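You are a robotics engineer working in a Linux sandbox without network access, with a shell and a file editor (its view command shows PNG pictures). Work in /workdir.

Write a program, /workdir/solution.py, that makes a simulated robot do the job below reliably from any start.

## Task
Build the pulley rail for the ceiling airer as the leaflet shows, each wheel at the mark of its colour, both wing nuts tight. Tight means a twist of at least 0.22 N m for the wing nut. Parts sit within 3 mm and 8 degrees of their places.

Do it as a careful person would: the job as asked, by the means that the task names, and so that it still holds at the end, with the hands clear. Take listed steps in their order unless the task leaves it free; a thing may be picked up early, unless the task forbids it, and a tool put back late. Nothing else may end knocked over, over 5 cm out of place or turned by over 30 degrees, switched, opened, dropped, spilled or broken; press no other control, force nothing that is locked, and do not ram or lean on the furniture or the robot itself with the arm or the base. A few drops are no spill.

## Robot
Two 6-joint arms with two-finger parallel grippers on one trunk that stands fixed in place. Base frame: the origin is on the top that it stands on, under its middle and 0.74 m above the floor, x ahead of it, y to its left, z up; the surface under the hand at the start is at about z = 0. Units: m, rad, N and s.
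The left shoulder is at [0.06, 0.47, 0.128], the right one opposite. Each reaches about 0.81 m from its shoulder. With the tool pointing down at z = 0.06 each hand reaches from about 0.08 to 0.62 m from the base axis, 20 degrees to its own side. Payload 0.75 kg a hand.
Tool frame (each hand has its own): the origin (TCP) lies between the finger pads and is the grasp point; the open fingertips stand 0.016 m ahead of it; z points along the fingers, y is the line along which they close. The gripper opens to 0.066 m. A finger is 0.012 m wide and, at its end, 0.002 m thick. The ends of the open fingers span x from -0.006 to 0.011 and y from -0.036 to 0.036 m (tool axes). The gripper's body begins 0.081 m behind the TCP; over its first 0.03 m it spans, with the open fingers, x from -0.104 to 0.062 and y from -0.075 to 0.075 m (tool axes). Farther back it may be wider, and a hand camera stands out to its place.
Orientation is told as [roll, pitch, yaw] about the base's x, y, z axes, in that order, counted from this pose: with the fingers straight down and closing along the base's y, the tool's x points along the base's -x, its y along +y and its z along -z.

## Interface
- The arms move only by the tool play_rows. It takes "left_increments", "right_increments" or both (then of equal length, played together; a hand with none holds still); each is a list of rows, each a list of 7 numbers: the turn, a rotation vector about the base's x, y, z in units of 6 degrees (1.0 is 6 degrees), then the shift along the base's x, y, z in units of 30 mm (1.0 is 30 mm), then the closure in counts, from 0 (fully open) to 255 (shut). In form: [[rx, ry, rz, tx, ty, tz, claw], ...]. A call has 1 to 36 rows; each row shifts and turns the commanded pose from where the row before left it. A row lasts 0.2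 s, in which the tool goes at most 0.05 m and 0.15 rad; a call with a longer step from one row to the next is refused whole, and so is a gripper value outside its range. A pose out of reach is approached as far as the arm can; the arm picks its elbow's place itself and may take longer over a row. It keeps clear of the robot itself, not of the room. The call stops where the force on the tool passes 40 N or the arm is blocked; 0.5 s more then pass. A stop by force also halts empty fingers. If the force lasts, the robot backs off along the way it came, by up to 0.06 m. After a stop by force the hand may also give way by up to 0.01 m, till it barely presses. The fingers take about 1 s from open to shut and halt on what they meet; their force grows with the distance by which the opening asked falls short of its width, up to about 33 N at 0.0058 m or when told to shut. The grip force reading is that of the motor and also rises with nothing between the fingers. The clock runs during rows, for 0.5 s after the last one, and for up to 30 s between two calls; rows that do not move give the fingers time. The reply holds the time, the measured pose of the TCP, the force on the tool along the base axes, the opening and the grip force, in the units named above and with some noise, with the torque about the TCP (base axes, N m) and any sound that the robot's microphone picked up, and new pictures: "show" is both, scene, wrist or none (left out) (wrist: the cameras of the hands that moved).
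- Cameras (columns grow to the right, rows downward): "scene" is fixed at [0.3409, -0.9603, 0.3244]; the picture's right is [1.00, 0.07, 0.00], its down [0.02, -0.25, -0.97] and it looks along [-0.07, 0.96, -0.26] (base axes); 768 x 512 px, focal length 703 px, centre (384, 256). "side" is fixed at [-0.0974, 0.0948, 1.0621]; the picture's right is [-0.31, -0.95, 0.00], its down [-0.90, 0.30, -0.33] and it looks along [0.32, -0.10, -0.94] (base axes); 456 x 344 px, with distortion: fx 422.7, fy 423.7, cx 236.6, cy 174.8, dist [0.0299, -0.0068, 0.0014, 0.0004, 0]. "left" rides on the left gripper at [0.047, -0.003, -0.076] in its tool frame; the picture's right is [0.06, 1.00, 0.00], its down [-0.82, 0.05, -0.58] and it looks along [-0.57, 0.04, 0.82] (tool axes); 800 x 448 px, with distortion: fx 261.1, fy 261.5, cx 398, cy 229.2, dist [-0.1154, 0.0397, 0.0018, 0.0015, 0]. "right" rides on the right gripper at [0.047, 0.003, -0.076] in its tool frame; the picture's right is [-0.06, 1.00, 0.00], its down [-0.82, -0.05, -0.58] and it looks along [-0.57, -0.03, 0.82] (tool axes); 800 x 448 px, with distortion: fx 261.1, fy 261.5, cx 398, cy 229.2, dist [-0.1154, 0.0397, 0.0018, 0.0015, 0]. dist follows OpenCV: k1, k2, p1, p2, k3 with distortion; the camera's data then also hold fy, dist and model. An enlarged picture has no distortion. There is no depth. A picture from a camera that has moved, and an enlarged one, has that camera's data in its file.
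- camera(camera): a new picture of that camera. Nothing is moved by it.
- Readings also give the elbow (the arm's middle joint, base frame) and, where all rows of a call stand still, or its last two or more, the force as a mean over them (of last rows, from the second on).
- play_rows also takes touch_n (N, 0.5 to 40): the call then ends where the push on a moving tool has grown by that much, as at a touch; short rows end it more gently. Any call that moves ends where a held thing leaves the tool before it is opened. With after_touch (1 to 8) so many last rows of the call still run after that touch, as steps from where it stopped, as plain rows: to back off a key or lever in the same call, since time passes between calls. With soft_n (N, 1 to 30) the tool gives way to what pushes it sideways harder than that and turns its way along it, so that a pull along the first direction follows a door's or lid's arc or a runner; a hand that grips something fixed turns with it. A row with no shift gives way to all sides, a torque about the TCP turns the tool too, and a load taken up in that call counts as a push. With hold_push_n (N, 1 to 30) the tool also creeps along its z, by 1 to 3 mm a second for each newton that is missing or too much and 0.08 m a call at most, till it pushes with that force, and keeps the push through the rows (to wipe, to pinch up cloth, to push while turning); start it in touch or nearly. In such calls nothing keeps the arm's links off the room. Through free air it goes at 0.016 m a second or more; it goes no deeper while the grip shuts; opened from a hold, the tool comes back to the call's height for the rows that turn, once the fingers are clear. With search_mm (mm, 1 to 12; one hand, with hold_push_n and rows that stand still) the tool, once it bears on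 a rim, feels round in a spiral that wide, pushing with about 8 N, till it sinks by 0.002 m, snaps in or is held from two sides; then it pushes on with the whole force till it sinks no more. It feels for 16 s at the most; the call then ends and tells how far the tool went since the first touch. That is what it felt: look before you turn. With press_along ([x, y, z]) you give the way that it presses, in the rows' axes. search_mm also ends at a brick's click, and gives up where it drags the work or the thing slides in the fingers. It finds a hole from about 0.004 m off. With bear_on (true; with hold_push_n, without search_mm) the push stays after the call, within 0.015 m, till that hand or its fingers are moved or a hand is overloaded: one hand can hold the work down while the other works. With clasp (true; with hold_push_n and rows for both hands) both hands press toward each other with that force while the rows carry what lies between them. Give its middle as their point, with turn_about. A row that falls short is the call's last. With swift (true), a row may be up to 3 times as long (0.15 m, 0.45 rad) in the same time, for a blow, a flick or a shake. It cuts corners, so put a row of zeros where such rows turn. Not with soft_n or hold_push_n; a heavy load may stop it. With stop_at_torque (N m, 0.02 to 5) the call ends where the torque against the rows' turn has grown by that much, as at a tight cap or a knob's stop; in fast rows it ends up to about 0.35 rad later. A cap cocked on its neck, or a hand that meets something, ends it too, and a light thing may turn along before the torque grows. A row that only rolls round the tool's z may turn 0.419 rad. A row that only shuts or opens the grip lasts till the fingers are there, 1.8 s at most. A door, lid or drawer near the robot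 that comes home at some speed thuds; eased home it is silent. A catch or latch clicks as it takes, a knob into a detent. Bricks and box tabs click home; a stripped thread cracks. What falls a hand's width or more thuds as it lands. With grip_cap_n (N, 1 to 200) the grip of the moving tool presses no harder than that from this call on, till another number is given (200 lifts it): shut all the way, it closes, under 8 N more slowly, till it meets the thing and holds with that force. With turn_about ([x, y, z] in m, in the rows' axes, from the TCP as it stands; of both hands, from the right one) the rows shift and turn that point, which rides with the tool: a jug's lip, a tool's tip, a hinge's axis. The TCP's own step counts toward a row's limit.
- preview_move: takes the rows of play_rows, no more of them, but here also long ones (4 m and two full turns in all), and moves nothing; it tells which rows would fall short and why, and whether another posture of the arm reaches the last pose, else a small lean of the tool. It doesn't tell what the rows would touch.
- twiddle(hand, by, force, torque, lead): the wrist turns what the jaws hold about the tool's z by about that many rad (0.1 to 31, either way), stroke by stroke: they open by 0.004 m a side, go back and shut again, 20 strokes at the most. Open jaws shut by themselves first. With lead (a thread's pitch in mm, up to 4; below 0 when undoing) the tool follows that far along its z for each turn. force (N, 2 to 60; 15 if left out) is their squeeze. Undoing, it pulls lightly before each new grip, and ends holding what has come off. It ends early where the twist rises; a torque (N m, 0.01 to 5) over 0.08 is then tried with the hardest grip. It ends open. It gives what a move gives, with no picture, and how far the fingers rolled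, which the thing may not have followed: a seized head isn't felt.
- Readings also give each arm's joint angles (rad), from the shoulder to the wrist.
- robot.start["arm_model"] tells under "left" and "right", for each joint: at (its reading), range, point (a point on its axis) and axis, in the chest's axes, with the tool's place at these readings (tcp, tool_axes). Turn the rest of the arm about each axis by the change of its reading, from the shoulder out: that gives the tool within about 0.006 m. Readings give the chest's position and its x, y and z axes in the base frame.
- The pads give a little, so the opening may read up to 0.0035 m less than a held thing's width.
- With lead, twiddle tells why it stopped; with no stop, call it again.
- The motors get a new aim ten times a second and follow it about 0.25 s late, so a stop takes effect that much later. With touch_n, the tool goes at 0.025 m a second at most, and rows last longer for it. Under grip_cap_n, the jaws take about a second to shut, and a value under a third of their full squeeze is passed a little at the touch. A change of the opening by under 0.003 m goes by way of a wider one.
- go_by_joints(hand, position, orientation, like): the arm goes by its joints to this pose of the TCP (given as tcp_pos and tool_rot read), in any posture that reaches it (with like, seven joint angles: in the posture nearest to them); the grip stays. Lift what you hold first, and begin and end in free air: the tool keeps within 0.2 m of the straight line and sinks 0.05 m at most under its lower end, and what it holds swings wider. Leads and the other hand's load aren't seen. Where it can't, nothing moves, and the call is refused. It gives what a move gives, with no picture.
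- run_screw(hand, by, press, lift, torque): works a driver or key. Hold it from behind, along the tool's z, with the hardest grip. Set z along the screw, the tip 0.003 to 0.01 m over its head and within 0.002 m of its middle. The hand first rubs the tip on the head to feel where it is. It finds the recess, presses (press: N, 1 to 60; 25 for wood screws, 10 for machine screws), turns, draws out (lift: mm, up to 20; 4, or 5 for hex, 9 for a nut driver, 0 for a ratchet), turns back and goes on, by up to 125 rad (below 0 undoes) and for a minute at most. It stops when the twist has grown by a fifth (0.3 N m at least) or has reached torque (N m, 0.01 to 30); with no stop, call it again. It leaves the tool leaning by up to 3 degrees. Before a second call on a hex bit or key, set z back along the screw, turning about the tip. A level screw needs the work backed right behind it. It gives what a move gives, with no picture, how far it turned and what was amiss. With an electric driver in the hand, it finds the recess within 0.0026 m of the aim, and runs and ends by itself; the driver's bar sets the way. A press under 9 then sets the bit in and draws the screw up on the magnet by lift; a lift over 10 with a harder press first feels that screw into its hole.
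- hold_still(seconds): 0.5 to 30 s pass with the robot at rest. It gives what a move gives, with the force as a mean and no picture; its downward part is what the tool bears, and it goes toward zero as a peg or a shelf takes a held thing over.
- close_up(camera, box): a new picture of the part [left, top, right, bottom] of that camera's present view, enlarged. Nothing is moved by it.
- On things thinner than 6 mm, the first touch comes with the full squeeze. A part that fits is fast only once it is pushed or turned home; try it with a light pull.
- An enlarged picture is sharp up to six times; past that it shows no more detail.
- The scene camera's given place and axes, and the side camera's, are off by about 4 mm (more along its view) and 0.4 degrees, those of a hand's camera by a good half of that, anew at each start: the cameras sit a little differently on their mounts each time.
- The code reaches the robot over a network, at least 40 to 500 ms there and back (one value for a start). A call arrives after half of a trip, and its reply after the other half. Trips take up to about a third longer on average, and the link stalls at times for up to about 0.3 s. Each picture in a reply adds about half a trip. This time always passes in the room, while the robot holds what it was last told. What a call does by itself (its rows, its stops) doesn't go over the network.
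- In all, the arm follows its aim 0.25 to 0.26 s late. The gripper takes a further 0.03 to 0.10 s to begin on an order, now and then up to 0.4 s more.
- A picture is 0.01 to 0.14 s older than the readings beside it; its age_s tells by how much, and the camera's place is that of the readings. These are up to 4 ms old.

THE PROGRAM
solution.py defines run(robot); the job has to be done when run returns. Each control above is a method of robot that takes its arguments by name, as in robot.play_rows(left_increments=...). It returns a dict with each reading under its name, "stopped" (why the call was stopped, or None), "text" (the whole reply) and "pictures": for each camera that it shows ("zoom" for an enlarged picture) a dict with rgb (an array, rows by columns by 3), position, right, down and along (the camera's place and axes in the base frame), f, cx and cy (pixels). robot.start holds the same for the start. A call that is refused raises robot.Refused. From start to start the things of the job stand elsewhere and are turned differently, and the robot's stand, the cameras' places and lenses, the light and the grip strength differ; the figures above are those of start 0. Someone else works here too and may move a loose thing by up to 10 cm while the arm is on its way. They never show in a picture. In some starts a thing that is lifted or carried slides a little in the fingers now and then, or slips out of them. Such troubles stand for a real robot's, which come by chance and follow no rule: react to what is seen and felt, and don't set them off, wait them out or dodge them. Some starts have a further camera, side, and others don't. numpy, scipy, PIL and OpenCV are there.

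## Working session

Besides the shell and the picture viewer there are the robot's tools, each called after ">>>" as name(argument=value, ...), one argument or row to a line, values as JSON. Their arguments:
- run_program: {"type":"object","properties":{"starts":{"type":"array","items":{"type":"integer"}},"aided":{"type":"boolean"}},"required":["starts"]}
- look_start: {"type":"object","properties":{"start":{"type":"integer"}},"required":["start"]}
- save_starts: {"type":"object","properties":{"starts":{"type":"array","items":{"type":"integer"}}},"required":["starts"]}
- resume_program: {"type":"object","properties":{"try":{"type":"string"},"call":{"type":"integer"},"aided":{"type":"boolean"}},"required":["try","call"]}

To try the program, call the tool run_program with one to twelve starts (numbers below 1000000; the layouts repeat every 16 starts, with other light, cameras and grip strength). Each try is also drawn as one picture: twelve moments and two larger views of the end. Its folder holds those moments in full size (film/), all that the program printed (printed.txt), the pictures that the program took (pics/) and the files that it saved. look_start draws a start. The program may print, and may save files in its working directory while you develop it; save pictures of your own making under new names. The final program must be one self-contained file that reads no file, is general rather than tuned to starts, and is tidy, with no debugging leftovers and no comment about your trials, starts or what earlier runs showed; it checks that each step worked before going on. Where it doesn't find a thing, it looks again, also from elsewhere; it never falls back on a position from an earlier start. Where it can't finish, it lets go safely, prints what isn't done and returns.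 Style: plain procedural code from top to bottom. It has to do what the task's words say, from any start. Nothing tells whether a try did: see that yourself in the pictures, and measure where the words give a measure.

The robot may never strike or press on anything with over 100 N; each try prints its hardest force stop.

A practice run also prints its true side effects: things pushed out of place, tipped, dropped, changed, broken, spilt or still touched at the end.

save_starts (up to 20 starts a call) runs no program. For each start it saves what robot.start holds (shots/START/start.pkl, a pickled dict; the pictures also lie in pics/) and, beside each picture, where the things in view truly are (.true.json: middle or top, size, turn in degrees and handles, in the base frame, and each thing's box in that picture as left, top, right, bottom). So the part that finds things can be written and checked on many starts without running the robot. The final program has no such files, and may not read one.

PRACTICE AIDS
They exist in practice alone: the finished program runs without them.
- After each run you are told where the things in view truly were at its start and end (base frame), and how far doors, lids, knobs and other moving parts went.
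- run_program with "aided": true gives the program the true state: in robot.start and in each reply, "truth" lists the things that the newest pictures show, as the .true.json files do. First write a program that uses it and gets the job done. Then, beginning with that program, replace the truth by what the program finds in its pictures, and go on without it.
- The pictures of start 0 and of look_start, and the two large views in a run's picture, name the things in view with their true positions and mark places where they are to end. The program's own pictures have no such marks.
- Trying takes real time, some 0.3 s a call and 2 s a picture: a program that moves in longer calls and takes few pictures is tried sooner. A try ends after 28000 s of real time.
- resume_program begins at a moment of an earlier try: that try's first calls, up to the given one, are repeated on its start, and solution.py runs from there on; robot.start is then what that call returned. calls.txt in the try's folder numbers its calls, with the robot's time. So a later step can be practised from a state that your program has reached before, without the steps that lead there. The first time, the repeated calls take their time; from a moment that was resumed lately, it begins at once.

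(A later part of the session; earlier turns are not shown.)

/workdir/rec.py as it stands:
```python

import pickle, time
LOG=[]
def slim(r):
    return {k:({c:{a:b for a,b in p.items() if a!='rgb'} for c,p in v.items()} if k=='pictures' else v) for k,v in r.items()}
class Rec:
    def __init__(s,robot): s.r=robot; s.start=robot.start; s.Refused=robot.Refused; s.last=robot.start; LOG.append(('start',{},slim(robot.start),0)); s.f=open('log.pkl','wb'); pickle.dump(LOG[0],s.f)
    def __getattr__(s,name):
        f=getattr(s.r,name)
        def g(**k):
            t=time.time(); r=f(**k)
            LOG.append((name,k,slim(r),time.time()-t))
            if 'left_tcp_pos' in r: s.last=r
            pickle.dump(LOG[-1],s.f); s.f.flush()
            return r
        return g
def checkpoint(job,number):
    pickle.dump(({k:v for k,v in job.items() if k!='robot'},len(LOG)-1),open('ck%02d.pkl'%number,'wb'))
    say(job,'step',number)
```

```bash
cd /workdir && ls && wc -l src/*.py && cat build.sh && cat src/a_head.py src/b_geom.py src/c_arm.py
```

```text
__pycache__
base.py
build.sh
dev.py
exp.py
exp_survey.py
fit0.py
k.py
lay.py
mont.py
pics
rec.py
runs
shots
solution.py
src
start0
t1.py
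t10.py
t11.py
t12.py
t13.py
t14.py
t15.py
t16.py
t17.py
t18.py
t2.py
t3.py
t4.py
t5.py
t6.py
t7.py
t8.py
t9.py
tmp
   59 src/a_head.py
   73 src/b_geom.py
   78 src/c_arm.py
  152 src/d_fit.py
   92 src/e_shapes.py
  125 src/f_move.py
   75 src/g_calib.py
  114 src/h_see.py
   97 src/i_world.py
  184 src/j_plan.py
  158 src/k_look.py
  143 src/l_steps.py
   48 src/z_run.py
 1398 total
#!/bin/bash
cd /workdir
cat src/[a-y]_*.py rec.py src/z_run.py $1 > solution.py
python3 -m py_compile solution.py
"""Builds the pulley rail of the ceiling airer."""
import re
from functools import partial
from itertools import permutations

import cv2
import numpy as np
from scipy.spatial.transform import Rotation

cv2.setNumThreads(1)

# The rail's own frame: x along it, the marks on the -y side, origin on the table under its middle.
RAIL_TOP, STUD_TOP, AXLE_TOP, PIN_TOP = 0.005, 0.0408, 0.0286, 0.0207
STUDS = [(-0.144, 0.0), (0.144, 0.0)]
AXLES = [(-0.096, 0.0), (-0.032, 0.0), (0.032, 0.0), (0.096, 0.0)]
PINS = [(-0.064, 0.021), (0.0, 0.021), (0.064, 0.021)]
PLATE_THICK, PLATE_HOLE = 0.004, 0.0047
PARTS = {
    'spacer': dict(radius=0.010, height=0.018, bore=0.00435, chamfer=0.0008),
    'roller': dict(radius=0.007, height=0.017, bore=0.00285, chamfer=0.0008),
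    'bush': dict(radius=0.007, height=0.018, bore=0.0043),
    'wheel': dict(radius=0.022, height=0.014, bore=0.0073, chamfer=0.0008),
    'washer': dict(radius=0.012, height=0.004, bore=0.00435, chamfer=0.00055),
    'nut': dict(radius=0.019, height=0.020, bore=0.004),
}
FAINT_EDGE = 0.12
UPPER_ARM, ARM_BEND, FOREARM, HAND = 0.30594, 0.1974, 0.300, 0.1998
TURN_UNIT, SHIFT_UNIT, FULL_GAP = np.radians(6), 0.03, 0.066
WIND_UP = np.array([0.018, 0.032, 0.028, 0.012, -0.020, 0.018])
# A fingertip in the tool's frame, y counted from its pad: near corner, outer corner, a point up its back,
# far corner, a point up its far edge.
FINGER = np.array([[8.6, 0, 14.4], [8.6, 1.6, 14.4], [11.04, 7.43, 1.66], [-0.9, -0.25, 13.4], [-16.6, 4.16, -31.8]]) / 1000
PLATE_REST = 0.012
COLOURS = ('red', 'yellow', 'green', 'blue')
# How a thing shows from above, as mean and spread: width, length (mm, less what a slanting view adds),
# fill of its box, brightness, redness, yellowness.
LOOKS = {
    'red': ((48, 3), (47, 4), (0.79, 0.06), (-0.3, 0.3), (0.58, 0.25), (-0.09, 0.1)),
    'yellow': ((48, 3), (47, 4), (0.79, 0.06), (-0.05, 0.3), (-0.02, 0.08), (0.58, 0.28)),
    'green': ((48, 3), (47, 4), (0.79, 0.06), (-0.3, 0.3), (-0.62, 0.22), (0.27, 0.18)),
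    'blue': ((48, 3), (47, 4), (0.79, 0.06), (-0.15, 0.3), (-0.35, 0.16), (-0.52, 0.2)),
    'bush': ((22, 3), (22, 5), (0.75, 0.07), (-0.5, 0.4), (0.11, 0.1), (0.5, 0.22)),
    'roller': ((13.5, 2.5), (11, 6), (0.77, 0.1), (0.15, 0.3), (-0.09, 0.04), (-0.11, 0.05)),
    'spacer': ((21, 2), (22, 4), (0.8, 0.05), (-0.82, 0.2), (-0.09, 0.04), (-0.13, 0.04)),
    'nut': ((19, 4.5), (32, 7), (0.6, 0.07), (-0.35, 0.2), (-0.08, 0.04), (-0.1, 0.04)),
    'washer': ((24.5, 2.5), (20, 5), (0.72, 0.1), (-0.1, 0.25), (0.41, 0.1), (0.14, 0.08)),
}
MAP_CORNER, MAP_CELL, MAP_SIZE = np.array([-0.1, -0.8]), 0.005, (180, 300)
SHORT_OF = np.array([0.004, 0, 0, 0, 0, 0.009])
PAD = np.array([0.0035, 0, 0.009])
GRIP_HEIGHT = {'spacer': 0.012, 'roller': 0.0115, 'bush': 0.012, 'wheel': 0.0085, 'washer': 0.0055, 'nut': 0.0072,
               'plate': 0.0035}
GRIP_WIDTH = {'spacer': 0.020, 'roller': 0.014, 'bush': 0.014, 'wheel': 0.044, 'washer': 0.024, 'nut': 0.015,
              'plate': 0.052}
TRAVEL_HEIGHT, PEG_HEIGHT = 0.085, 0.014


class Setback(Exception):
    """A step that did not work."""

# ---------------------------------------------------------------- poses and cameras

def pose(turn=(0, 0, 0), shift=(0, 0, 0)):
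    T = np.eye(4)
    T[:3, :3] = Rotation.from_rotvec(np.asarray(turn, float)).as_matrix()
    T[:3, 3] = shift
    return T


def inv(T):
    out = np.eye(4)
    out[:3, :3] = T[:3, :3].T
    out[:3, 3] = -T[:3, :3].T @ T[:3, 3]
    return out


def apply(T, points):
    return np.asarray(points, float) @ T[:3, :3].T + T[:3, 3]


def rotvec(T):
    return Rotation.from_matrix(T[:3, :3]).as_rotvec()


def step_between(A, B):
    """Turn and shift, in A's axes, that lead from pose A to pose B."""
    D = inv(A) @ B
    return np.r_[rotvec(D), D[:3, 3]]


def stepped(T, x):
    return T @ pose(x[:3], x[3:6])


def wrap(angle, period=2 * np.pi):
    return (angle + period / 2) % period - period / 2


def camera_pose(pic):
    u, _, v = np.linalg.svd(np.array([pic['right'], pic['down'], pic['along']], float).T)
    T = pose(shift=pic['position'])
    T[:3, :3] = u @ v
    return T


def distort(pic, x, y):
    k1, k2, p1, p2, k3 = pic['dist']
    r = x * x + y * y
    s = 1 + r * (k1 + r * (k2 + r * k3))
    return x * s + 2 * p1 * x * y + p2 * (r + 2 * x * x), y * s + p1 * (r + 2 * y * y) + 2 * p2 * x * y


def project(pic, points):
    """Pixel places of points given in the camera's axes."""
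    z = np.maximum(points[..., 2], 1e-3)
    x, y = np.clip(points[..., 0] / z, -4, 4), np.clip(points[..., 1] / z, -4, 4)
    if 'dist' in pic:
        x, y = distort(pic, x, y)
    return np.stack([pic['f'] * x + pic['cx'] - 0.5, pic.get('fy', pic['f']) * y + pic['cy'] - 0.5], -1)


def rays(pic, pixels):
    """Directions, in the camera's axes, that pixels look along."""
    pixels = np.asarray(pixels, float)
    xd = (pixels[..., 0] + 0.5 - pic['cx']) / pic['f']
    yd = (pixels[..., 1] + 0.5 - pic['cy']) / pic.get('fy', pic['f'])
    x, y = xd, yd
    if 'dist' in pic:
        for _ in range(25):
            u, v = distort(pic, x, y)
            x, y = x + 0.6 * (xd - u), y + 0.6 * (yd - v)
    return np.stack([x, y, np.ones_like(x)], -1)

# ---------------------------------------------------------------- the arms' geometry
# Joint angles are counted alike for both arms: waist, shoulder, elbow, forearm roll, wrist, tool roll.

def tool_pose(reading, hand):
    T = pose(shift=reading[hand + '_tcp_pos'])
    T[:3, :3] = Rotation.from_euler('xyz', reading[hand + '_tool_rot']).as_matrix() @ np.diag([-1.0, 1.0, -1.0])
    return T


def about(axis, angle):
    c, s = np.cos(angle), np.sin(angle)
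    i, j = (axis + 1) % 3, (axis + 2) % 3
    T = np.eye(4)
    T[i, i], T[i, j], T[j, i], T[j, j] = c, -s, s, c
    return T


def hand_pose(place, yaw, tilt=0.0):
    """The tool pointing down at a place; a tilt above 0 points it ahead, the way the camera looks."""
    T = about(2, yaw) @ about(1, np.pi - tilt)
    T[:3, 3] = place
    return T


def forward(arm, q):
    T = about(2, q[0]) @ about(1, q[1])
    elbow = arm['shoulder'] + T[:3, :3] @ (UPPER_ARM * np.array([np.sin(ARM_BEND), 0, np.cos(ARM_BEND)]))
    T = T @ about(1, q[2])
    wrist = elbow + FOREARM * T[:3, 2]
    T = T @ about(2, q[3]) @ about(1, q[4]) @ about(2, q[5])
    T[:3, 3] = wrist + HAND * T[:3, 2]
    return T


def joints(arm, T):
    """The joint angles, elbow up, that bring the tool to a pose or as near as they can."""
    w = T[:3, 3] - HAND * T[:3, 2] - arm['shoulder']
    waist, lean = np.arctan2(w[1], w[0]), np.arctan2(np.hypot(w[0], w[1]), w[2])
    d = min(np.linalg.norm(w), UPPER_ARM + FOREARM - 1e-6)
    upper = lean - np.arccos((UPPER_ARM ** 2 + d * d - FOREARM ** 2) / (2 * UPPER_ARM * d))
    fore = lean + np.arccos((FOREARM ** 2 + d * d - UPPER_ARM ** 2) / (2 * FOREARM * d))
    M = (about(2, waist) @ about(1, fore))[:3, :3].T @ T[:3, :3]
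    return np.array([waist, upper - ARM_BEND, fore - upper + ARM_BEND, np.arctan2(M[1, 2], M[0, 2]),
                     np.arccos(np.clip(M[2, 2], -1, 1)), np.arctan2(M[2, 1], -M[2, 0])])


# An arm's errors: six joint offsets, the shift of its base, the turn and the shift of its camera on the tool.

def true_tool(arm, read, errors=None):
    errors = arm['errors'] if errors is None else errors
    return pose(shift=errors[6:9]) @ forward(arm, joints(arm, read) + errors[:6])


def as_read(arm, T):
    """What the readings show when the tool truly stands at T."""
    return forward(arm, joints(arm, pose(shift=-arm['errors'][6:9]) @ T) - arm['errors'][:6])


def true_mount(arm, errors=None):
    errors = arm['errors'] if errors is None else errors
    return pose(errors[9:12], errors[12:15]) @ arm['mount']


def true_camera(arm, pic, errors=None):
    return true_tool(arm, camera_pose(pic) @ inv(arm['mount']), errors) @ true_mount(arm, errors)


def where(arm):
    return true_tool(arm, arm['read'])


def make_arm(start, hand):
    read = tool_pose(start, hand)
    return dict(hand=hand, side=1 if hand == 'left' else -1, read=read, aim=read, bias=np.zeros(6), claw=0.0,
                gap=start[hand + '_finger_gap'], errors=np.zeros(15), holds=None,
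                shoulder=np.add(start['chest position'], start['arm_model'][hand]['point'][1]),
                lens=start['pictures'][hand], mount=inv(read) @ camera_pose(start['pictures'][hand]))
```

```bash
cd /workdir && cat src/d_fit.py src/e_shapes.py src/f_move.py
```

```text
# ---------------------------------------------------------------- fitting outlines to pictures
# An outline is an array of edge samples: point (3), direction of the edge (3), weight.

def line(a, b, n, weight=1.0):
    a, b = np.array(a, float), np.array(b, float)
    along = (np.arange(n)[:, None] + 0.5) / n
    return np.c_[a + (b - a) * along, np.tile((b - a) / np.linalg.norm(b - a), (n, 1)), np.full(n, weight)]


def arc(centre, radius, n, middle=0.0, half=np.pi, weight=1.0):
    a = middle + half * (2 * (np.arange(n) + 0.5) / n - 1)
    c, s, zero = np.cos(a), np.sin(a), np.zeros(n)
    return np.c_[np.add(centre, radius * np.c_[c, s, zero]), -s, c, zero, zero + weight]


def flanks(x, y, radius, z0, z1, eye, n, weight=1.0):
    """The two straight silhouette lines of an upright cylinder."""
    toward = np.arctan2(eye[1] - y, eye[0] - x)
    half = np.arccos(radius / max(np.hypot(eye[0] - x, eye[1] - y), radius))
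    feet = [(x + radius * np.cos(a), y + radius * np.sin(a)) for a in (toward - half, toward + half)]
    return np.vstack([line((*foot, z0), (*foot, z1), n, weight) for foot in feet])


def unhidden(samples, eye, cylinders):
    """The samples that no upright cylinder (x, y, radius, z0, z1) hides from the eye."""
    keep = np.ones(len(samples), bool)
    d = eye - samples[:, :3]
    flat = np.maximum((d[:, :2] ** 2).sum(1), 1e-12)
    for x, y, radius, z0, z1 in cylinders:
        t0, t1 = (np.clip((z - samples[:, 2]) / np.maximum(d[:, 2], 1e-6), 0, 1) for z in (z0, z1))
        q = samples[:, :2] - (x, y)
        t = np.clip(-(q * d[:, :2]).sum(1) / flat, t0, t1)
        keep &= (t1 <= t0 + 1e-4) | (np.linalg.norm(q + t[:, None] * d[:, :2], axis=1) > radius)
    return samples[keep]


def softened(pic):
    """Brightness and two colour differences, on a scale where grain is about even."""
    if 'soft' not in pic:
        root = np.sqrt(pic['rgb'].astype(np.float32) + 4)
        mix = np.array([[1 / 3, 1 / 3, 1 / 3], [0.9, 0, -0.9], [-0.5, 1, -0.5]], np.float32)
        pic['soft'] = cv2.GaussianBlur(cv2.transform(root, mix), (0, 0), 0.7 if 'dist' in pic else 1.0)
    return pic['soft']


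def in_picture(pic, T, samples, blind):
    """The samples that are in sight, with their pixel places and edge normals."""
    points = apply(T, samples[:, :3])
    uv = project(pic, points)
    rows, cols = pic['rgb'].shape[:2]
    ok = (points[:, 2] > 0.02) & (uv.min(1) > 3) & (uv[:, 0] < cols - 4) & (uv[:, 1] < rows - 4)
    if blind is not None:
        ok[ok] = ~blind[uv[ok, 1].round().astype(int), uv[ok, 0].round().astype(int)]
    samples, uv = samples[ok], uv[ok]
    t = project(pic, apply(T, samples[:, :3] + 1e-5 * samples[:, 3:6])) - uv
    t /= np.linalg.norm(t, axis=1)[:, None] + 1e-12
    return samples, uv, np.c_[-t[:, 1], t[:, 0]]


def nearest_edges(pic, uv, normals, reach):
    """For each sample, how far along its normal the likeliest edge lies, and that edge's strength."""
    s = np.arange(-np.ceil(reach) - 1, np.ceil(reach) + 1.01, 0.5)
    profile = 0
    for aside in (-1.5, 0, 1.5):
        q = (uv + aside * normals[:, ::-1] * (1, -1))[:, None] + s[None, :, None] * normals[:, None]
        q = q.astype(np.float32)
        profile = profile + cv2.remap(softened(pic), q[..., 0], q[..., 1], cv2.INTER_LINEAR,
                                      borderMode=cv2.BORDER_REPLICATE) / 3
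    slope = np.linalg.norm(profile[:, 2:] - profile[:, :-2], axis=2)
    left, mid, right = slope[:, :-2], slope[:, 1:-1], slope[:, 2:]
    s = s[2:-2]
    merit = ((mid >= left) & (mid > right)) * mid ** 0.7 * np.exp(-0.5 * (s / (0.8 * reach)) ** 2)
    i, k = np.arange(len(uv)), merit.argmax(1)
    a, b, c = left[i, k], mid[i, k], right[i, k]
    offset = s[k] + np.clip(0.25 * (a - c) / np.minimum(a - 2 * b + c, -1e-9), -0.5, 0.5)
    return offset, np.where(merit[i, k] > 0, b, 0.0)


def refine(pic, outline, T, prior, sigma, reaches, blind=None):
    """Pulls a pose (thing in camera) onto the picture's edges.

    Returns the pose, the share of the outline that lies on edges, and the fit's information matrix."""
    information, share = np.zeros((6, 6)), 0.0
    spring = np.diag(1 / np.asarray(sigma, float) ** 2)
    for reach in reaches:
        samples, uv, normals = in_picture(pic, T, outline(inv(T)[:3, 3]), blind)
        if len(samples) < 12:
            return T, 0.0, np.zeros((6, 6))
        offset, strength = nearest_edges(pic, uv, normals, reach)
        J = np.stack([((project(pic, apply(stepped(T, d), samples[:, :3])) - uv) * normals).sum(1) * 1e6
                      for d in np.eye(6) * 1e-6], 1)
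        trust = samples[:, 6] * strength ** 2 / (strength ** 2 + FAINT_EDGE ** 2)
        scale = max(reach / 3, 0.6)
        x = np.zeros(6)
        for _ in range(4):
            w = trust / (1 + ((offset - J @ x) / scale) ** 2) / (2 * scale) ** 2
            information = J.T @ (w[:, None] * J)
            x = np.linalg.solve(information + spring, J.T @ (w * offset) - spring @ step_between(prior, T))
        T = stepped(T, x)
        share = (trust * np.exp(-0.5 * ((offset - J @ x) / 0.9) ** 2)).sum() / samples[:, 6].sum()
    return T, share, information


def edge_maps(pic, shrink):
    """Edge strength in eight directions, on a coarser grid."""
    if ('maps', shrink) not in pic:
        small = cv2.resize(softened(pic), None, fx=1 / shrink, fy=1 / shrink, interpolation=cv2.INTER_AREA)
        gx, gy = (cv2.Sobel(small, cv2.CV_32F, a, b) / 8 for a, b in ((1, 0), (0, 1)))
        xx, xy, yy = (gx * gx).sum(2), (gx * gy).sum(2), (gy * gy).sum(2)
        strength = np.sqrt(xx + yy)
        strength /= strength + 0.25
        angle = np.arctan2(2 * xy, xx - yy)
        maps = [strength * np.maximum(np.cos(angle - k * np.pi / 4), 0) ** 2 for k in range(8)]
        pic['maps', shrink] = [cv2.GaussianBlur(m.astype(np.float32), (0, 0), 0.7) for m in maps]
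    return pic['maps', shrink]


def best_shifts(pic, outline, guesses, span, blind=None, keep=3):
    """Slides each guessed pose up to span (m) across the view and returns the best matches."""
    found = []
    for T in guesses:
        samples, uv, normals = in_picture(pic, T, outline(inv(T)[:3, 3]), blind)
        if len(samples) < 12:
            continue
        middle = apply(T, samples[:, :3]).mean(0)
        shrink = 1 if pic['f'] / middle[2] < 3000 else 2 if pic['f'] / middle[2] < 9000 else 3
        n = int(span * pic['f'] / middle[2] / shrink) + 2
        maps = [cv2.copyMakeBorder(m, n, n + 1, n, n + 1, cv2.BORDER_CONSTANT) for m in edge_maps(pic, shrink)]
        bins = np.round(np.arctan2(normals[:, 1], normals[:, 0]) / (np.pi / 8)).astype(int) % 8
        cells = np.round((uv + 0.5) / shrink - 0.5).astype(int)
        score = np.zeros((2 * n + 1, 2 * n + 1), np.float32)
        for (u, v), k, w in zip(cells, bins, samples[:, 6].astype(np.float32)):
            score += w * maps[k][v:v + 2 * n + 1, u:u + 2 * n + 1]
        v, u = np.unravel_index(score.argmax(), score.shape)
        moved = rays(pic, project(pic, middle) + shrink * np.array([u - n, v - n])) * middle[2]
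        found.append((score.max() / samples[:, 6].sum(), pose(shift=moved - middle) @ T))
    return [T for _, T in sorted(found, key=lambda item: -item[0])[:keep]]


def locate(pic, outline, guess, sigma, span, depth, blind=None, turns=((0, 0, 0),), reaches=(5, 4, 3, 2, 2)):
    """Finds a thing within span (m) across and depth (m) along the line of sight from a guess."""
    sight = guess[:3, 3] / np.linalg.norm(guess[:3, 3])
    count = int(np.ceil(depth / (0.025 * np.linalg.norm(guess[:3, 3]))))
    guesses = [pose(shift=sight * d) @ guess @ pose(turn)
               for d in np.linspace(-depth, depth, 2 * count + 1) for turn in turns]
    best = (guess, 0.0, np.zeros((6, 6)))
    for T in best_shifts(pic, outline, guesses, span, blind):
        fit = refine(pic, outline, T, guess, sigma, reaches, blind)
        if fit[1] > best[1]:
            best = fit
    return best

# ---------------------------------------------------------------- what the parts look like
# Each outline is given in the part's own frame: origin under its middle, z up.

def round_outline(kind, eye):
    """Edges of a spacer, roller, washer, bush or wheel as seen from the eye."""
    part = PARTS[kind]
    R, H, bore = part['radius'], part['height'], part['bore']
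    near = np.arctan2(eye[1], eye[0])
    far = near + np.pi
    if kind == 'bush':
        return np.vstack([
            arc((0, 0, H - 0.001), R, 20, far, 1.0), arc((0, 0, 0.0004), 0.011, 28, near, 1.5),
            flanks(0, 0, R, 0.008, H - 0.001, eye, 5, 0.6), arc((0, 0, H - 0.001), R, 12, near, 1.2, 0.6),
            arc((0, 0, H), R - 0.001, 24, weight=0.3), arc((0, 0, H), bore, 32, weight=0.6),
            arc((0, 0, 0.002), R, 12, near, 1.2, 0.6)])
    edges = [arc((0, 0, H - 0.0004), R, 26, far, 1.45), arc((0, 0, 0.0004), R, 24, near, 1.25),
             arc((0, 0, H), R - 0.0004, 16, near, 1.2, 0.4),
             arc((0, 0, H - part['chamfer']), bore, 24, weight=0.5),
             arc((0, 0, H), bore + part['chamfer'], 24, weight=0.4)]
    if kind == 'wheel':
        edges += [arc((0, 0, H), 0.019, 16, near, 1.45, 0.5), arc((0, 0, H), 0.013, 16, far, 1.45, 0.5)]
    elif kind != 'washer':
        edges += [flanks(0, 0, R, 0.001, H - 0.001, eye, 8)]
    return np.vstack(edges)


def slab_outline(length, width, z, eye, counts):
    """The four upper edges of a flat bar; an edge whose side face shows is a less sure one."""
    edges = []
    for s in (1, -1):
        edges.append(line((0.002 - length / 2, s * width / 2, z), (length / 2 - 0.002, s * width / 2, z), counts[0],
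                          0.5 if s * eye[1] > width / 2 else 1.0))
        edges.append(line((s * length / 2, 0.002 - width / 2, z), (s * length / 2, width / 2 - 0.002, z), counts[1],
                          0.5 if s * eye[0] > length / 2 else 1.0))
    return edges


def rail_outline(eye, fitted=()):
    """Edges of the rail with the parts (kind, x, y, z) that sit on it."""
    edges = slab_outline(0.36, 0.06, RAIL_TOP, eye, (90, 16))
    edges += [arc((s * 0.169, 0, RAIL_TOP), 0.003, 10) for s in (1, -1)]
    for x, _ in AXLES:
        edges += [line((x - 0.009, y, RAIL_TOP), (x + 0.009, y, RAIL_TOP), 8) for y in (-0.027, -0.017)]
        edges += [line((x + s, -0.025, RAIL_TOP), (x + s, -0.019, RAIL_TOP), 5) for s in (-0.011, 0.011)]
    solids = []
    for places, radius, top in ((STUDS, 0.0039, STUD_TOP), (AXLES, 0.004, AXLE_TOP), (PINS, 0.0025, PIN_TOP)):
        for x, y in places:
            edges += [flanks(x, y, radius, RAIL_TOP + 0.002, top - 0.003, eye, 6, 0.7),
                      arc((x, y, top - 0.0008), radius, 8, np.arctan2(y - eye[1], x - eye[0]), 1.2, 0.7)]
            solids.append((x, y, radius - 0.0002, RAIL_TOP, top - 0.001))
    for kind, x, y, z in fitted:
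        if kind == 'plate':
            continue
        part = PARTS[kind]
        if kind != 'nut':
            edges.append(round_outline(kind, eye - (x, y, z))[::2] + (x, y, z, 0, 0, 0, 0))
        solids.append((x, y, part['radius'] - 0.0012, z + 0.001, z + part['height'] - 0.0012))
        if kind == 'bush':
            solids.append((x, y, 0.0105, z, z + 0.002))
    return unhidden(np.vstack(edges), eye, solids)


def plate_outline(eye):
    edges = slab_outline(0.32, 0.052, PLATE_THICK, eye, (80, 16))
    edges += [arc((x, 0, PLATE_THICK), PLATE_HOLE, 16) for x, _ in STUDS + AXLES]
    return np.vstack(edges)


def finger_outline(gap):
    """The edges of both fingertips, in the tool's frame."""
    edges = []
    for s in (1, -1):
        near, outer, knuckle, far, root = (FINGER + (0, gap / 2, 0)) * (1, s, 1)
        edges += [line(near, far, 8), line(outer, knuckle, 24), line(far, root, 24), line(near, outer, 2)]
    return np.vstack(edges)


def behind_fingers(arm, pic, margin=3):
    """The pixels that the gripper hides."""
    blind = np.zeros(pic['rgb'].shape[:2], np.uint8)
    near, outer, knuckle, far, root = FINGER
    knuckle, root = outer + 2.9 * (knuckle - outer), far + 1.7 * (root - far)
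    rim = np.array([root + (0, 0.13, 0), root, far, near, outer, knuckle, knuckle + (0, 0.15, 0)])
    for s in (1, -1):
        corners = (rim + (0, pic['gap'] / 2, 0)) * (1, s, 1)
        points = np.vstack([np.linspace(a, b, 12) for a, b in zip(corners, corners[1:])])
        cv2.fillPoly(blind, [project(pic, apply(inv(true_mount(arm)), points)).round().astype(np.int32)], 1)
    if pic.get('load') is not None:
        points = apply(inv(true_mount(arm)), pic['load'])
        cv2.fillConvexPoly(blind, cv2.convexHull(project(pic, points[points[:, 2] > 0.015]).astype(np.int32)), 1)
    return cv2.dilate(blind, np.ones((2 * margin + 1,) * 2, np.uint8)) > 0

# ---------------------------------------------------------------- moving
# 'aim' is the commanded pose, 'bias' how far it has to lie beyond a pose that is reached from above.

def take_readings(job, reply):
    for hand, arm in job['arms'].items():
        arm['read'], arm['gap'] = tool_pose(reply, hand), reply[hand + '_finger_gap']


def aim_after_stop(arm, before, after, why):
    if 'measured' in why:
        return arm['read']
    shift, turn = (after - before)[:3, 3], rotvec(after @ inv(before))
    aim = after.copy()
    if turn @ turn > 1e-6:
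        aim[:3, :3] = (pose(turn * (turn @ rotvec(arm['read'] @ inv(after))) / (turn @ turn)) @ after)[:3, :3]
    if shift @ shift > 1e-10:
        aim[:3, 3] += shift * (shift @ (arm['read'] - after)[:3, 3]) / (shift @ shift)
    return aim


def rows_of(chain, claw):
    return [np.r_[rotvec(b @ inv(a)) / TURN_UNIT, (b - a)[:3, 3] / SHIFT_UNIT, claw].tolist()
            for a, b in zip(chain, chain[1:])]


def play(job, arm, aims, **options):
    """Commands one pose a row, and returns the last reply."""
    for first in range(0, len(aims), 36):
        chain = [arm['aim']] + aims[first:first + 36]
        rows = rows_of(chain, arm['claw'])
        reply = job['robot'].play_rows(**{arm['hand'] + '_increments': rows}, **options)
        take_readings(job, reply)
        arm['aim'] = chain[-1]
        if reply['stopped']:
            row = re.search(r'row (\d+)', reply['stopped'])
            k = min(int(row.group(1)), len(rows)) if row else len(rows)
            arm['aim'] = aim_after_stop(arm, chain[k - 1], chain[k], reply['stopped'])
            break
    return reply


def between(arm, A, B, step=0.04, least=1):
    """Poses on a straight line from A to B, turning the way that the joints allow."""
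    qa, qb = joints(arm, A), joints(arm, B)
    n = max(least, int(np.ceil(np.linalg.norm((B - A)[:3, 3]) / step)))
    while True:
        poses = [forward(arm, qa + (qb - qa) * k / n) for k in range(1, n)] + [B]
        for k, T in enumerate(poses[:-1], 1):
            T[:3, 3] = (A + (B - A) * k / n)[:3, 3]
        if all(np.linalg.norm(rotvec(b @ inv(a))) < 0.14 for a, b in zip([A] + poses, poses)):
            return poses
        n += 1 + n // 8


def aim_for(arm, T):
    read = as_read(arm, T)
    aim = pose(arm['bias'][:3]) @ read
    aim[:3, 3] = read[:3, 3] + arm['bias'][3:]
    return aim


def route(arm, aims, step=0.04):
    return [T for a, b in zip([arm['aim']] + aims, aims) for T in between(arm, a, b, step)]


def move(job, arm, poses, rest=0, **options):
    aims = route(arm, [aim_for(arm, T) for T in poses])
    return play(job, arm, aims + aims[-1:] * rest, **options)


def raised(T, height):
    return pose(shift=(0, 0, height)) @ T


def settle(job, arm, goal, tolerance, lever=0.02):
    """Creeps up on a pose, every joint coming from the side that it keeps while the tool goes down.

    The tool ends at about the goal's height; an error of yaw counts as it would at the end of the lever."""
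    for _ in range(4):
        short = joints(arm, aim_for(arm, raised(goal, 0.005))) - SHORT_OF
        wound = forward(arm, short - WIND_UP)
        aims = route(arm, [wound]) + [wound] + between(arm, wound, forward(arm, short), least=5)
        for step in range(5):
            if play(job, arm, aims + aims[-1:])['stopped']:
                return False
            now = where(arm)
            miss, turn = (goal - now)[:3, 3], rotvec(goal @ inv(now))
            size = np.linalg.norm([miss[0], miss[1], lever * turn[2]])
            overshoot = joints(arm, now) - joints(arm, goal)
            job['trace'].append(round(size * 1e3, 1))  #D
            if step and (size < tolerance or miss[2] > 0.001) or overshoot[0] > 0.004 or step == 4:
                break
            aim = arm['aim'].copy()
            aim[:3, :3] = (about(2, 0.8 * turn[2]) @ aim)[:3, :3]
            aim[:3, 3] += np.r_[(0.9 if step else 0.7) * miss[:2], min(0.55 * miss[2], -0.001)]
            aims = between(arm, arm['aim'], aim, least=3)
        arm['bias'] = np.r_[rotvec(arm['aim'] @ inv(arm['read'])), (arm['aim'] - arm['read'])[:3, 3]]
        if size < 1.3 * tolerance and np.linalg.norm(turn[:2]) < 0.014 and abs(miss[2]) < 0.004:
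            return True
        job['trace'].append('|')  #D
    return size < 4 * tolerance


def sink(job, arm, height, force=7):
    """Goes straight down by a height or until it touches; tells whether it touched."""
    aims = between(arm, arm['aim'], raised(arm['aim'], -height), 0.004)
    return bool(play(job, arm, aims, touch_n=force)['stopped'])


def rise(job, arm, height):
    return play(job, arm, between(arm, arm['aim'], raised(arm['aim'], height), 0.01))


def set_gap(job, arm, gap, **options):
    arm['claw'] = float(np.clip(255 * (1 - gap / FULL_GAP), 0, 255))
    return play(job, arm, [arm['aim']], **options)


def rebase(job, arm, T):
    """Goes to a pose by the joints, so that the commanded pose is known exactly."""
    angles = Rotation.from_matrix(T[:3, :3] @ np.diag([-1.0, 1.0, -1.0])).as_euler('xyz')
    take_readings(job, job['robot'].go_by_joints(hand=arm['hand'], position=T[:3, 3].tolist(),
                                                 orientation=angles.tolist()))
    arm['aim'], arm['bias'] = T, np.zeros(6)
```

```bash
cd /workdir && cat src/g_calib.py src/h_see.py src/i_world.py
```

```text
# ---------------------------------------------------------------- learning the arms' errors
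# One filter holds both arms' errors and the places (x, y, yaw) of the rail and of the plate on its rest.

SLOTS = {'left': slice(0, 15), 'right': slice(15, 30), 'rail': slice(30, 33), 'plate': slice(33, 36)}


def start_filter(job):
    spread = [0.04] * 6 + [0.003] * 3 + [0.003] * 3 + [0.0022] * 3
    job['state'], job['covariance'] = np.zeros(36), np.diag(np.square(spread * 2 + [0.1] * 6))
    for hand, arm in job['arms'].items():
        arm['errors'] = job['state'][SLOTS[hand]]


def bar_pose(job, name, state=None):
    x, y, yaw = (job['state'] if state is None else state)[SLOTS[name]]
    return pose((0, 0, yaw), (x, y, PLATE_REST if name == 'plate' else 0))


def loosen(job, name, shift, turn):
    """Allows for a bar having been pushed."""
    job['covariance'][SLOTS[name], SLOTS[name]] += np.diag(np.square([shift, shift, turn]))


def with_slack(information, spread, T=np.eye(4)):
    """Weakens a fit by an unknown small turn and shift, taken about the pose T in the thing's frame."""
    G = np.zeros((6, 6))
    G[:3, :3] = G[3:, 3:] = T[:3, :3]
    G[3:, :3] = np.cross(T[:3, 3], T[:3, :3].T).T
    G = G * spread
    return information - information @ G @ np.linalg.solve(np.eye(6) + G.T @ information @ G, G.T @ information)


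def learn(job, predict, seen, information):
    """Corrects the filter by a pose that was seen, unless that pose is far from what the filter allows."""
    state, P = job['state'].copy(), job['covariance']
    values, vectors = np.linalg.eigh(information)
    root = (vectors * np.sqrt(np.maximum(values, 0))).T
    for _ in range(2):
        miss = root @ step_between(seen, predict(state))
        J = np.stack([root @ step_between(seen, predict(state + d)) - miss for d in np.eye(36) * 1e-6], 1) * 1e6
        S = J @ P @ J.T + np.eye(6)
        gain, surprise = np.linalg.solve(S, J @ P).T, J @ (state - job['state']) - miss
        state = job['state'] + gain @ surprise
    misfit = surprise @ np.linalg.solve(S, surprise)
    if misfit < 60:
        job['state'][:], job['covariance'] = state, P - gain @ S @ gain.T
    return misfit


def in_camera(arm, pic, place, state):
    return inv(true_camera(arm, pic, state[SLOTS[arm['hand']]])) @ place(state)


def expected(job, arm, pic, place):
    """Where in the camera a thing at place(state) should lie, and how unsure that is."""
    guess = in_camera(arm, pic, place, job['state'])
    J = np.stack([step_between(guess, in_camera(arm, pic, place, job['state'] + d)) for d in np.eye(36) * 1e-6], 1)
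    return guess, np.sqrt(np.maximum(np.diag(J @ job['covariance'] @ J.T), 0)) * 1e6


def learn_from(job, arm, pic, seen, information, place):
    """The same for a thing on the table, whose pose is place(state)."""
    information = with_slack(information / (8 if 'dist' in pic else 3), [0.002] * 3 + [0.0004] * 3,
                             inv(seen) @ inv(true_mount(arm)))
    return learn(job, partial(in_camera, arm, pic, place), seen, information)


def learn_fingers(job, arm, pic):
    seen, share, information = locate(pic, lambda eye: finger_outline(pic['gap']), inv(true_mount(arm)),
                                      [0.006] * 3 + [0.005] * 3, 0.008, 0.006)
    if share > 0.6:
        learn(job, lambda state: inv(true_mount(arm, state[SLOTS[arm['hand']]])), seen,
              with_slack(information / 3, [0.001] * 3 + [0.0002] * 3))
    return share > 0.6

# ---------------------------------------------------------------- finding things on the table

def from_above(arm, pic, z, cell):
    """The picture laid flat at height z: colours relative to the table's, what is in sight, the grid's corner."""
    camera = true_camera(arm, pic)
    reach = 1.35 * camera[2, 3]
    corner = np.round((camera[:2, 3] - reach) / cell) * cell
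    steps = np.arange(int(2 * reach / cell)) * cell
    x, y = np.meshgrid(corner[0] + steps, corner[1] + steps, indexing='ij')
    points = apply(inv(camera), np.stack([x, y, np.full_like(x, z)], -1))
    uv = project(pic, points).astype(np.float32)
    clear = (~behind_fingers(arm, pic)).astype(np.uint8)
    clear[:2] = clear[-2:] = clear[:, :2] = clear[:, -2:] = 0
    sight = (cv2.remap(clear, uv, None, cv2.INTER_NEAREST) > 0) & (points[..., 2] > 0.02)
    sight &= np.hypot(x - camera[0, 3], y - camera[1, 3]) < reach
    return cv2.remap(tones(pic), uv, None, cv2.INTER_LINEAR), sight, corner


def log_colours(rgb):
    mix = np.array([[1 / 3, 1 / 3, 1 / 3], [1, -1, 0], [0, 1, -1]], np.float32)
    return cv2.transform(np.log(rgb.astype(np.float32) + 12), mix)


def tones(pic):
    """Brightness, redness and yellowness, each counted from that of the table top."""
    if 'tones' not in pic:
        colours = log_colours(cv2.GaussianBlur(pic['rgb'], (0, 0), 0.6))
        sample = colours[:170:3, ::3].reshape(-1, 3)
        wood = sample[(sample[:, 0] > 4.2) & (sample[:, 1] + sample[:, 2] > 0.12) & (np.abs(sample[:, 1:]).max(1) < 0.5)]
        table = np.median(wood if len(wood) > 100 else sample, axis=0)
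        for _ in range(4):
            like = sample[np.linalg.norm((sample - table) / (0.35, 0.07, 0.07), axis=1) < 1]
            table = like.mean(0) if len(like) else table
        pic['tones'] = colours - table
    return pic['tones']


def near_tone(tone, middle, spread):
    return np.exp(-0.5 * (((tone - np.float32(middle)) / np.float32(spread)) ** 2).sum(-1))


def rough_bar(arm, pic, name):
    """Where a box the size of the rail or the plate best covers that bar's colour: x, y, yaw, score."""
    cell = 0.004
    length, width, z = (0.36, 0.06, RAIL_TOP) if name == 'rail' else (0.32, 0.052, PLATE_REST + PLATE_THICK)
    tone, sight, corner = from_above(arm, pic, z, cell)
    if name == 'rail':
        like = (tone[..., 1] + tone[..., 2] < -0.2) & (tone[..., 1] > -0.4) & (tone[..., 0] > -0.8)
    else:
        like = (tone[..., 1] < -0.4) & (tone[..., 2] < -0.05) & (tone[..., 2] > -0.55)
    like, other = (like & sight).astype(np.float32), (~like & sight).astype(np.float32)
    x, y = np.meshgrid(*[np.arange(-52, 53) * cell] * 2, indexing='ij')
    best = (0, 0, 0, -1)
    for yaw in np.radians(np.arange(-90, 90, 2.5)):
        along, across = np.abs(x * np.cos(yaw) + y * np.sin(yaw)), np.abs(y * np.cos(yaw) - x * np.sin(yaw))
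        inside = ((along < length / 2) & (across < width / 2)).astype(np.float32)
        round_it = ((along < length / 2 + 0.02) & (across < width / 2 + 0.02)) - inside
        score = (cv2.filter2D(like, -1, inside - 1.5 * round_it, borderType=cv2.BORDER_CONSTANT)
                 - 0.5 * cv2.filter2D(other, -1, inside, borderType=cv2.BORDER_CONSTANT)) / inside.sum()
        i, j = np.unravel_index(score.argmax(), score.shape)
        if score[i, j] > best[3]:
            best = (corner[0] + i * cell, corner[1] + j * cell, yaw, score[i, j])
    return best


def bar_outline(job, name):
    return plate_outline if name == 'plate' else lambda eye: rail_outline(eye, job['fitted'])


def turn_grid(spread, step):
    counts = np.minimum(np.round(np.asarray(spread) / step), 1).astype(int)
    axes = [np.linspace(-s, s, 2 * n + 1) * n for s, n in zip(spread, counts)]
    return [(a, b, c) for a in axes[0] for b in axes[1] for c in axes[2]]


def find_bar(job, arm, pic, name):
    """Looks for the rail or the plate all over a wide picture; if it is not where the filter has it, starts anew."""
    x, y, yaw, score = rough_bar(arm, pic, name)
    if score < 0.3:
        return False
    view, blind, fits = inv(true_camera(arm, pic)), behind_fingers(arm, pic), []
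    for turn in (0, np.pi) if name == 'rail' else (0,):
        guess = view @ pose((0, 0, yaw + turn), (x, y, PLATE_REST if name == 'plate' else 0))
        fits.append(locate(pic, bar_outline(job, name), guess, [0.06] * 3 + [0.02] * 3, 0.03, 0.022, blind,
                           turn_grid((0.06, 0.06, 0.025), 0.02), (7, 5, 4, 3, 2, 2)) + (yaw + turn,))
    seen, share, information, yaw = max(fits, key=lambda fit: fit[1])
    job['dbg'] = (round(score, 2), [round(f[1], 2) for f in fits])  #D
    if share < 0.6:
        return False
    if name in job['found'] and learn_from(job, arm, pic, seen, information, partial(bar_pose, job, name)) < 60:
        return True
    job['found'].add(name)
    job['state'][SLOTS[name]] = x, y, yaw
    job['covariance'][SLOTS[name]] = job['covariance'][:, SLOTS[name]] = 0
    loosen(job, name, 0.1, 0.3)
    return learn_from(job, arm, pic, seen, information, partial(bar_pose, job, name)) < 60


def follow_bar(job, arm, pic, name, least=100):
    """Fits the rail or the plate near where the filter has it; returns its pose in the camera, or None."""
    place, blind, outline = partial(bar_pose, job, name), behind_fingers(arm, pic), bar_outline(job, name)
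    guess, spread = expected(job, arm, pic, place)
    if len(in_picture(pic, guess, outline(inv(guess)[:3, 3]), blind)[0]) < least:
        return None
    span = min(3 * spread[3:].max() + 0.002, 0.04)
    seen, share, information = locate(pic, outline, guess, 3 * spread + ([0.005] * 3 + [0.002] * 3), span, span / 2,
                                      blind, turn_grid(1.5 * spread[:3], (0.04, 0.03, 0.02)))
    job['dbg'] = (round(share, 2),)  #D
    if share < 0.58:
        return None
    m = learn_from(job, arm, pic, seen, information, place)
    job['dbg'] = (round(share, 2), round(m))  #D
    return seen if m < 60 else None


def wood(tone):
    return np.linalg.norm(tone / np.float32((0.6, 0.13, 0.14)), axis=2) < 1


def blobs(arm, pic):
    """The small patches of a wide picture that are not table: place, weight, and likeness to each kind of part."""
    cell = 0.0015
    tone, sight, corner = from_above(arm, pic, 0.01, cell)
    eye = true_camera(arm, pic)[:3, 3]
    bare = (wood(tone) & sight).astype(np.float32)
    tone = tone - cv2.blur(tone * bare[..., None], (45, 45)) / (cv2.blur(bare, (45, 45))[..., None] + 0.02)
    odd = np.linalg.norm(tone / np.float32((0.42, 0.12, 0.13)), axis=2) > 1
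    square, found = np.ones((3, 3), np.uint8), []
    border = cv2.dilate((~sight).astype(np.uint8), square) > 0
    masks = [(odd, [kind for kind in LOOKS if kind != 'washer'])]
    masks += [((tone[..., 1] > level) & (tone[..., 2] > 0.02), ['washer']) for level in (0.26, 0.33)]
    for mask, kinds in masks:
        mask = cv2.morphologyEx((mask & sight).astype(np.uint8), cv2.MORPH_CLOSE, square)
        count, labels, stats, _ = cv2.connectedComponentsWithStats(mask)
        for k in set(range(1, count)) - set(labels[border]):
            if not 60e-6 < stats[k, 4] * cell ** 2 < 3500e-6:
                continue
            cells = np.argwhere(labels == k)
            middle, sides, _ = cv2.minAreaRect(cells.astype(np.int32))
            place, (width, length) = corner + np.array(middle) * cell, np.sort(sides) + 1
            slant = np.linalg.norm(place - eye[:2]) / eye[2]
            look = np.r_[width * cell * 1000, length * cell * 1000 - 14 * slant, len(cells) / (width * length),
                         tone[labels == k].mean(0)]
            likeness = {kind: 1 / (1 + (((look - np.array(LOOKS[kind])[:, 0]) / np.array(LOOKS[kind])[:, 1]) ** 2)
                                   .sum() / 8) ** 3 for kind in kinds}
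            if max(likeness.values()) > 0.02:
                found.append((place, 1 / (0.15 + slant ** 2), likeness))
    return found


def things_in(views):
    """What stands on the table, gathered from pictures given as (arm, picture)."""
    groups = []
    for blob in sorted((blob for view in views for blob in blobs(*view)), key=lambda blob: -blob[1]):
        group = next((group for group in groups if np.linalg.norm(group[0][0] - blob[0]) < 0.016), None)
        groups.append([blob]) if group is None else group.append(blob)
    things = []
    for group in groups:
        weights = np.array([blob[1] for blob in group])
        scores = {kind: weights @ [blob[2].get(kind, 0) for blob in group] / (weights.sum() + 1) for kind in LOOKS}
        kind = max(scores, key=scores.get)
        things.append(dict(kind=kind, score=scores[kind], scores=scores,
                           place=weights @ [blob[0] for blob in group] / weights.sum(), yaw=0.0, z=None))
    return [thing for thing in things if thing['score'] > 0.07]


def map_places():
    return MAP_CORNER + MAP_CELL * np.stack(np.meshgrid(*map(np.arange, MAP_SIZE), indexing='ij'), -1)


def chart(job, views):
    """Maps where the table is bare, and turns all that is not part of the job into obstacles (x, y, radius, top)."""
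    places = map_places()
    bare, seen, pale = (np.zeros(MAP_SIZE) for _ in range(3))
    for arm, pic in views:
        tone, sight, corner = from_above(arm, pic, 0.0, MAP_CELL / 2)
        index = ((places - corner) / (MAP_CELL / 2))[..., ::-1].astype(np.float32)
        clean = cv2.morphologyEx((wood(tone) & sight).astype(np.uint8), cv2.MORPH_OPEN, np.ones((5, 5), np.uint8))
        white = sight & (tone[..., 0] > 0) & (tone[..., 1] + tone[..., 2] < -0.15)
        eye = true_camera(arm, pic)[:3, 3]
        weight = 1 / (0.15 + ((places - eye[:2]) ** 2).sum(2) / eye[2] ** 2)
        for total, mask in ((bare, clean), (seen, sight), (pale, white)):
            total += weight * cv2.remap(mask.astype(np.uint8), index, None, cv2.INTER_NEAREST)
    bare, seen, pale = bare > 0.3 * seen, seen > 0, pale > 0.2 * seen
    ours = np.zeros(MAP_SIZE, bool)
    for name, length, width in (('rail', 0.19, 0.04), ('plate', 0.2, 0.042)):
        local = apply(inv(bar_pose(job, name)), np.dstack([places, np.zeros(MAP_SIZE)]))
        ours |= (np.abs(local[..., 0]) < length) & (np.abs(local[..., 1]) < width)
    for thing in job['things']:
        if thing['score'] > 0.12:
            near = np.linalg.norm(places - thing['place'], axis=2)
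            ours |= near < (0.05 if thing['kind'] == 'washer' else 0.014 + shape_of(thing['kind'])['radius'])
    other = cv2.morphologyEx((seen & ~bare & ~ours).astype(np.uint8), cv2.MORPH_OPEN, np.ones((2, 2), np.uint8))
    # A large pale thing is a leaflet on its stand: it leans back from its near edge. All else is taken to be low.
    board = cv2.morphologyEx(other, cv2.MORPH_OPEN, np.ones((21, 21), np.uint8))
    count, labels = cv2.connectedComponents(board)
    board = np.isin(labels, [k for k in range(1, count) if pale[labels == k].mean() > 0.6])
    board = (cv2.dilate(board.astype(np.uint8), np.ones((7, 7), np.uint8)) & other) > 0
    depth = np.zeros(MAP_SIZE)
    for i in range(1, MAP_SIZE[0]):
        depth[i] = board[i] * (depth[i - 1] + MAP_CELL)
    tops = np.where(board, np.minimum(0.005 + 1.75 * depth, 0.28), 0.06)
    keep = (other > 0) & (np.indices(MAP_SIZE) % 2 == 0).all(0)
    job['others'] = np.c_[places[keep], np.full(keep.sum(), 0.005), tops[keep]]
    job['charted'] = seen
    job['dbg'] = (bare, seen, other, tops)  #D


def shape_of(kind):
    return PARTS['wheel' if kind in COLOURS else kind]
```

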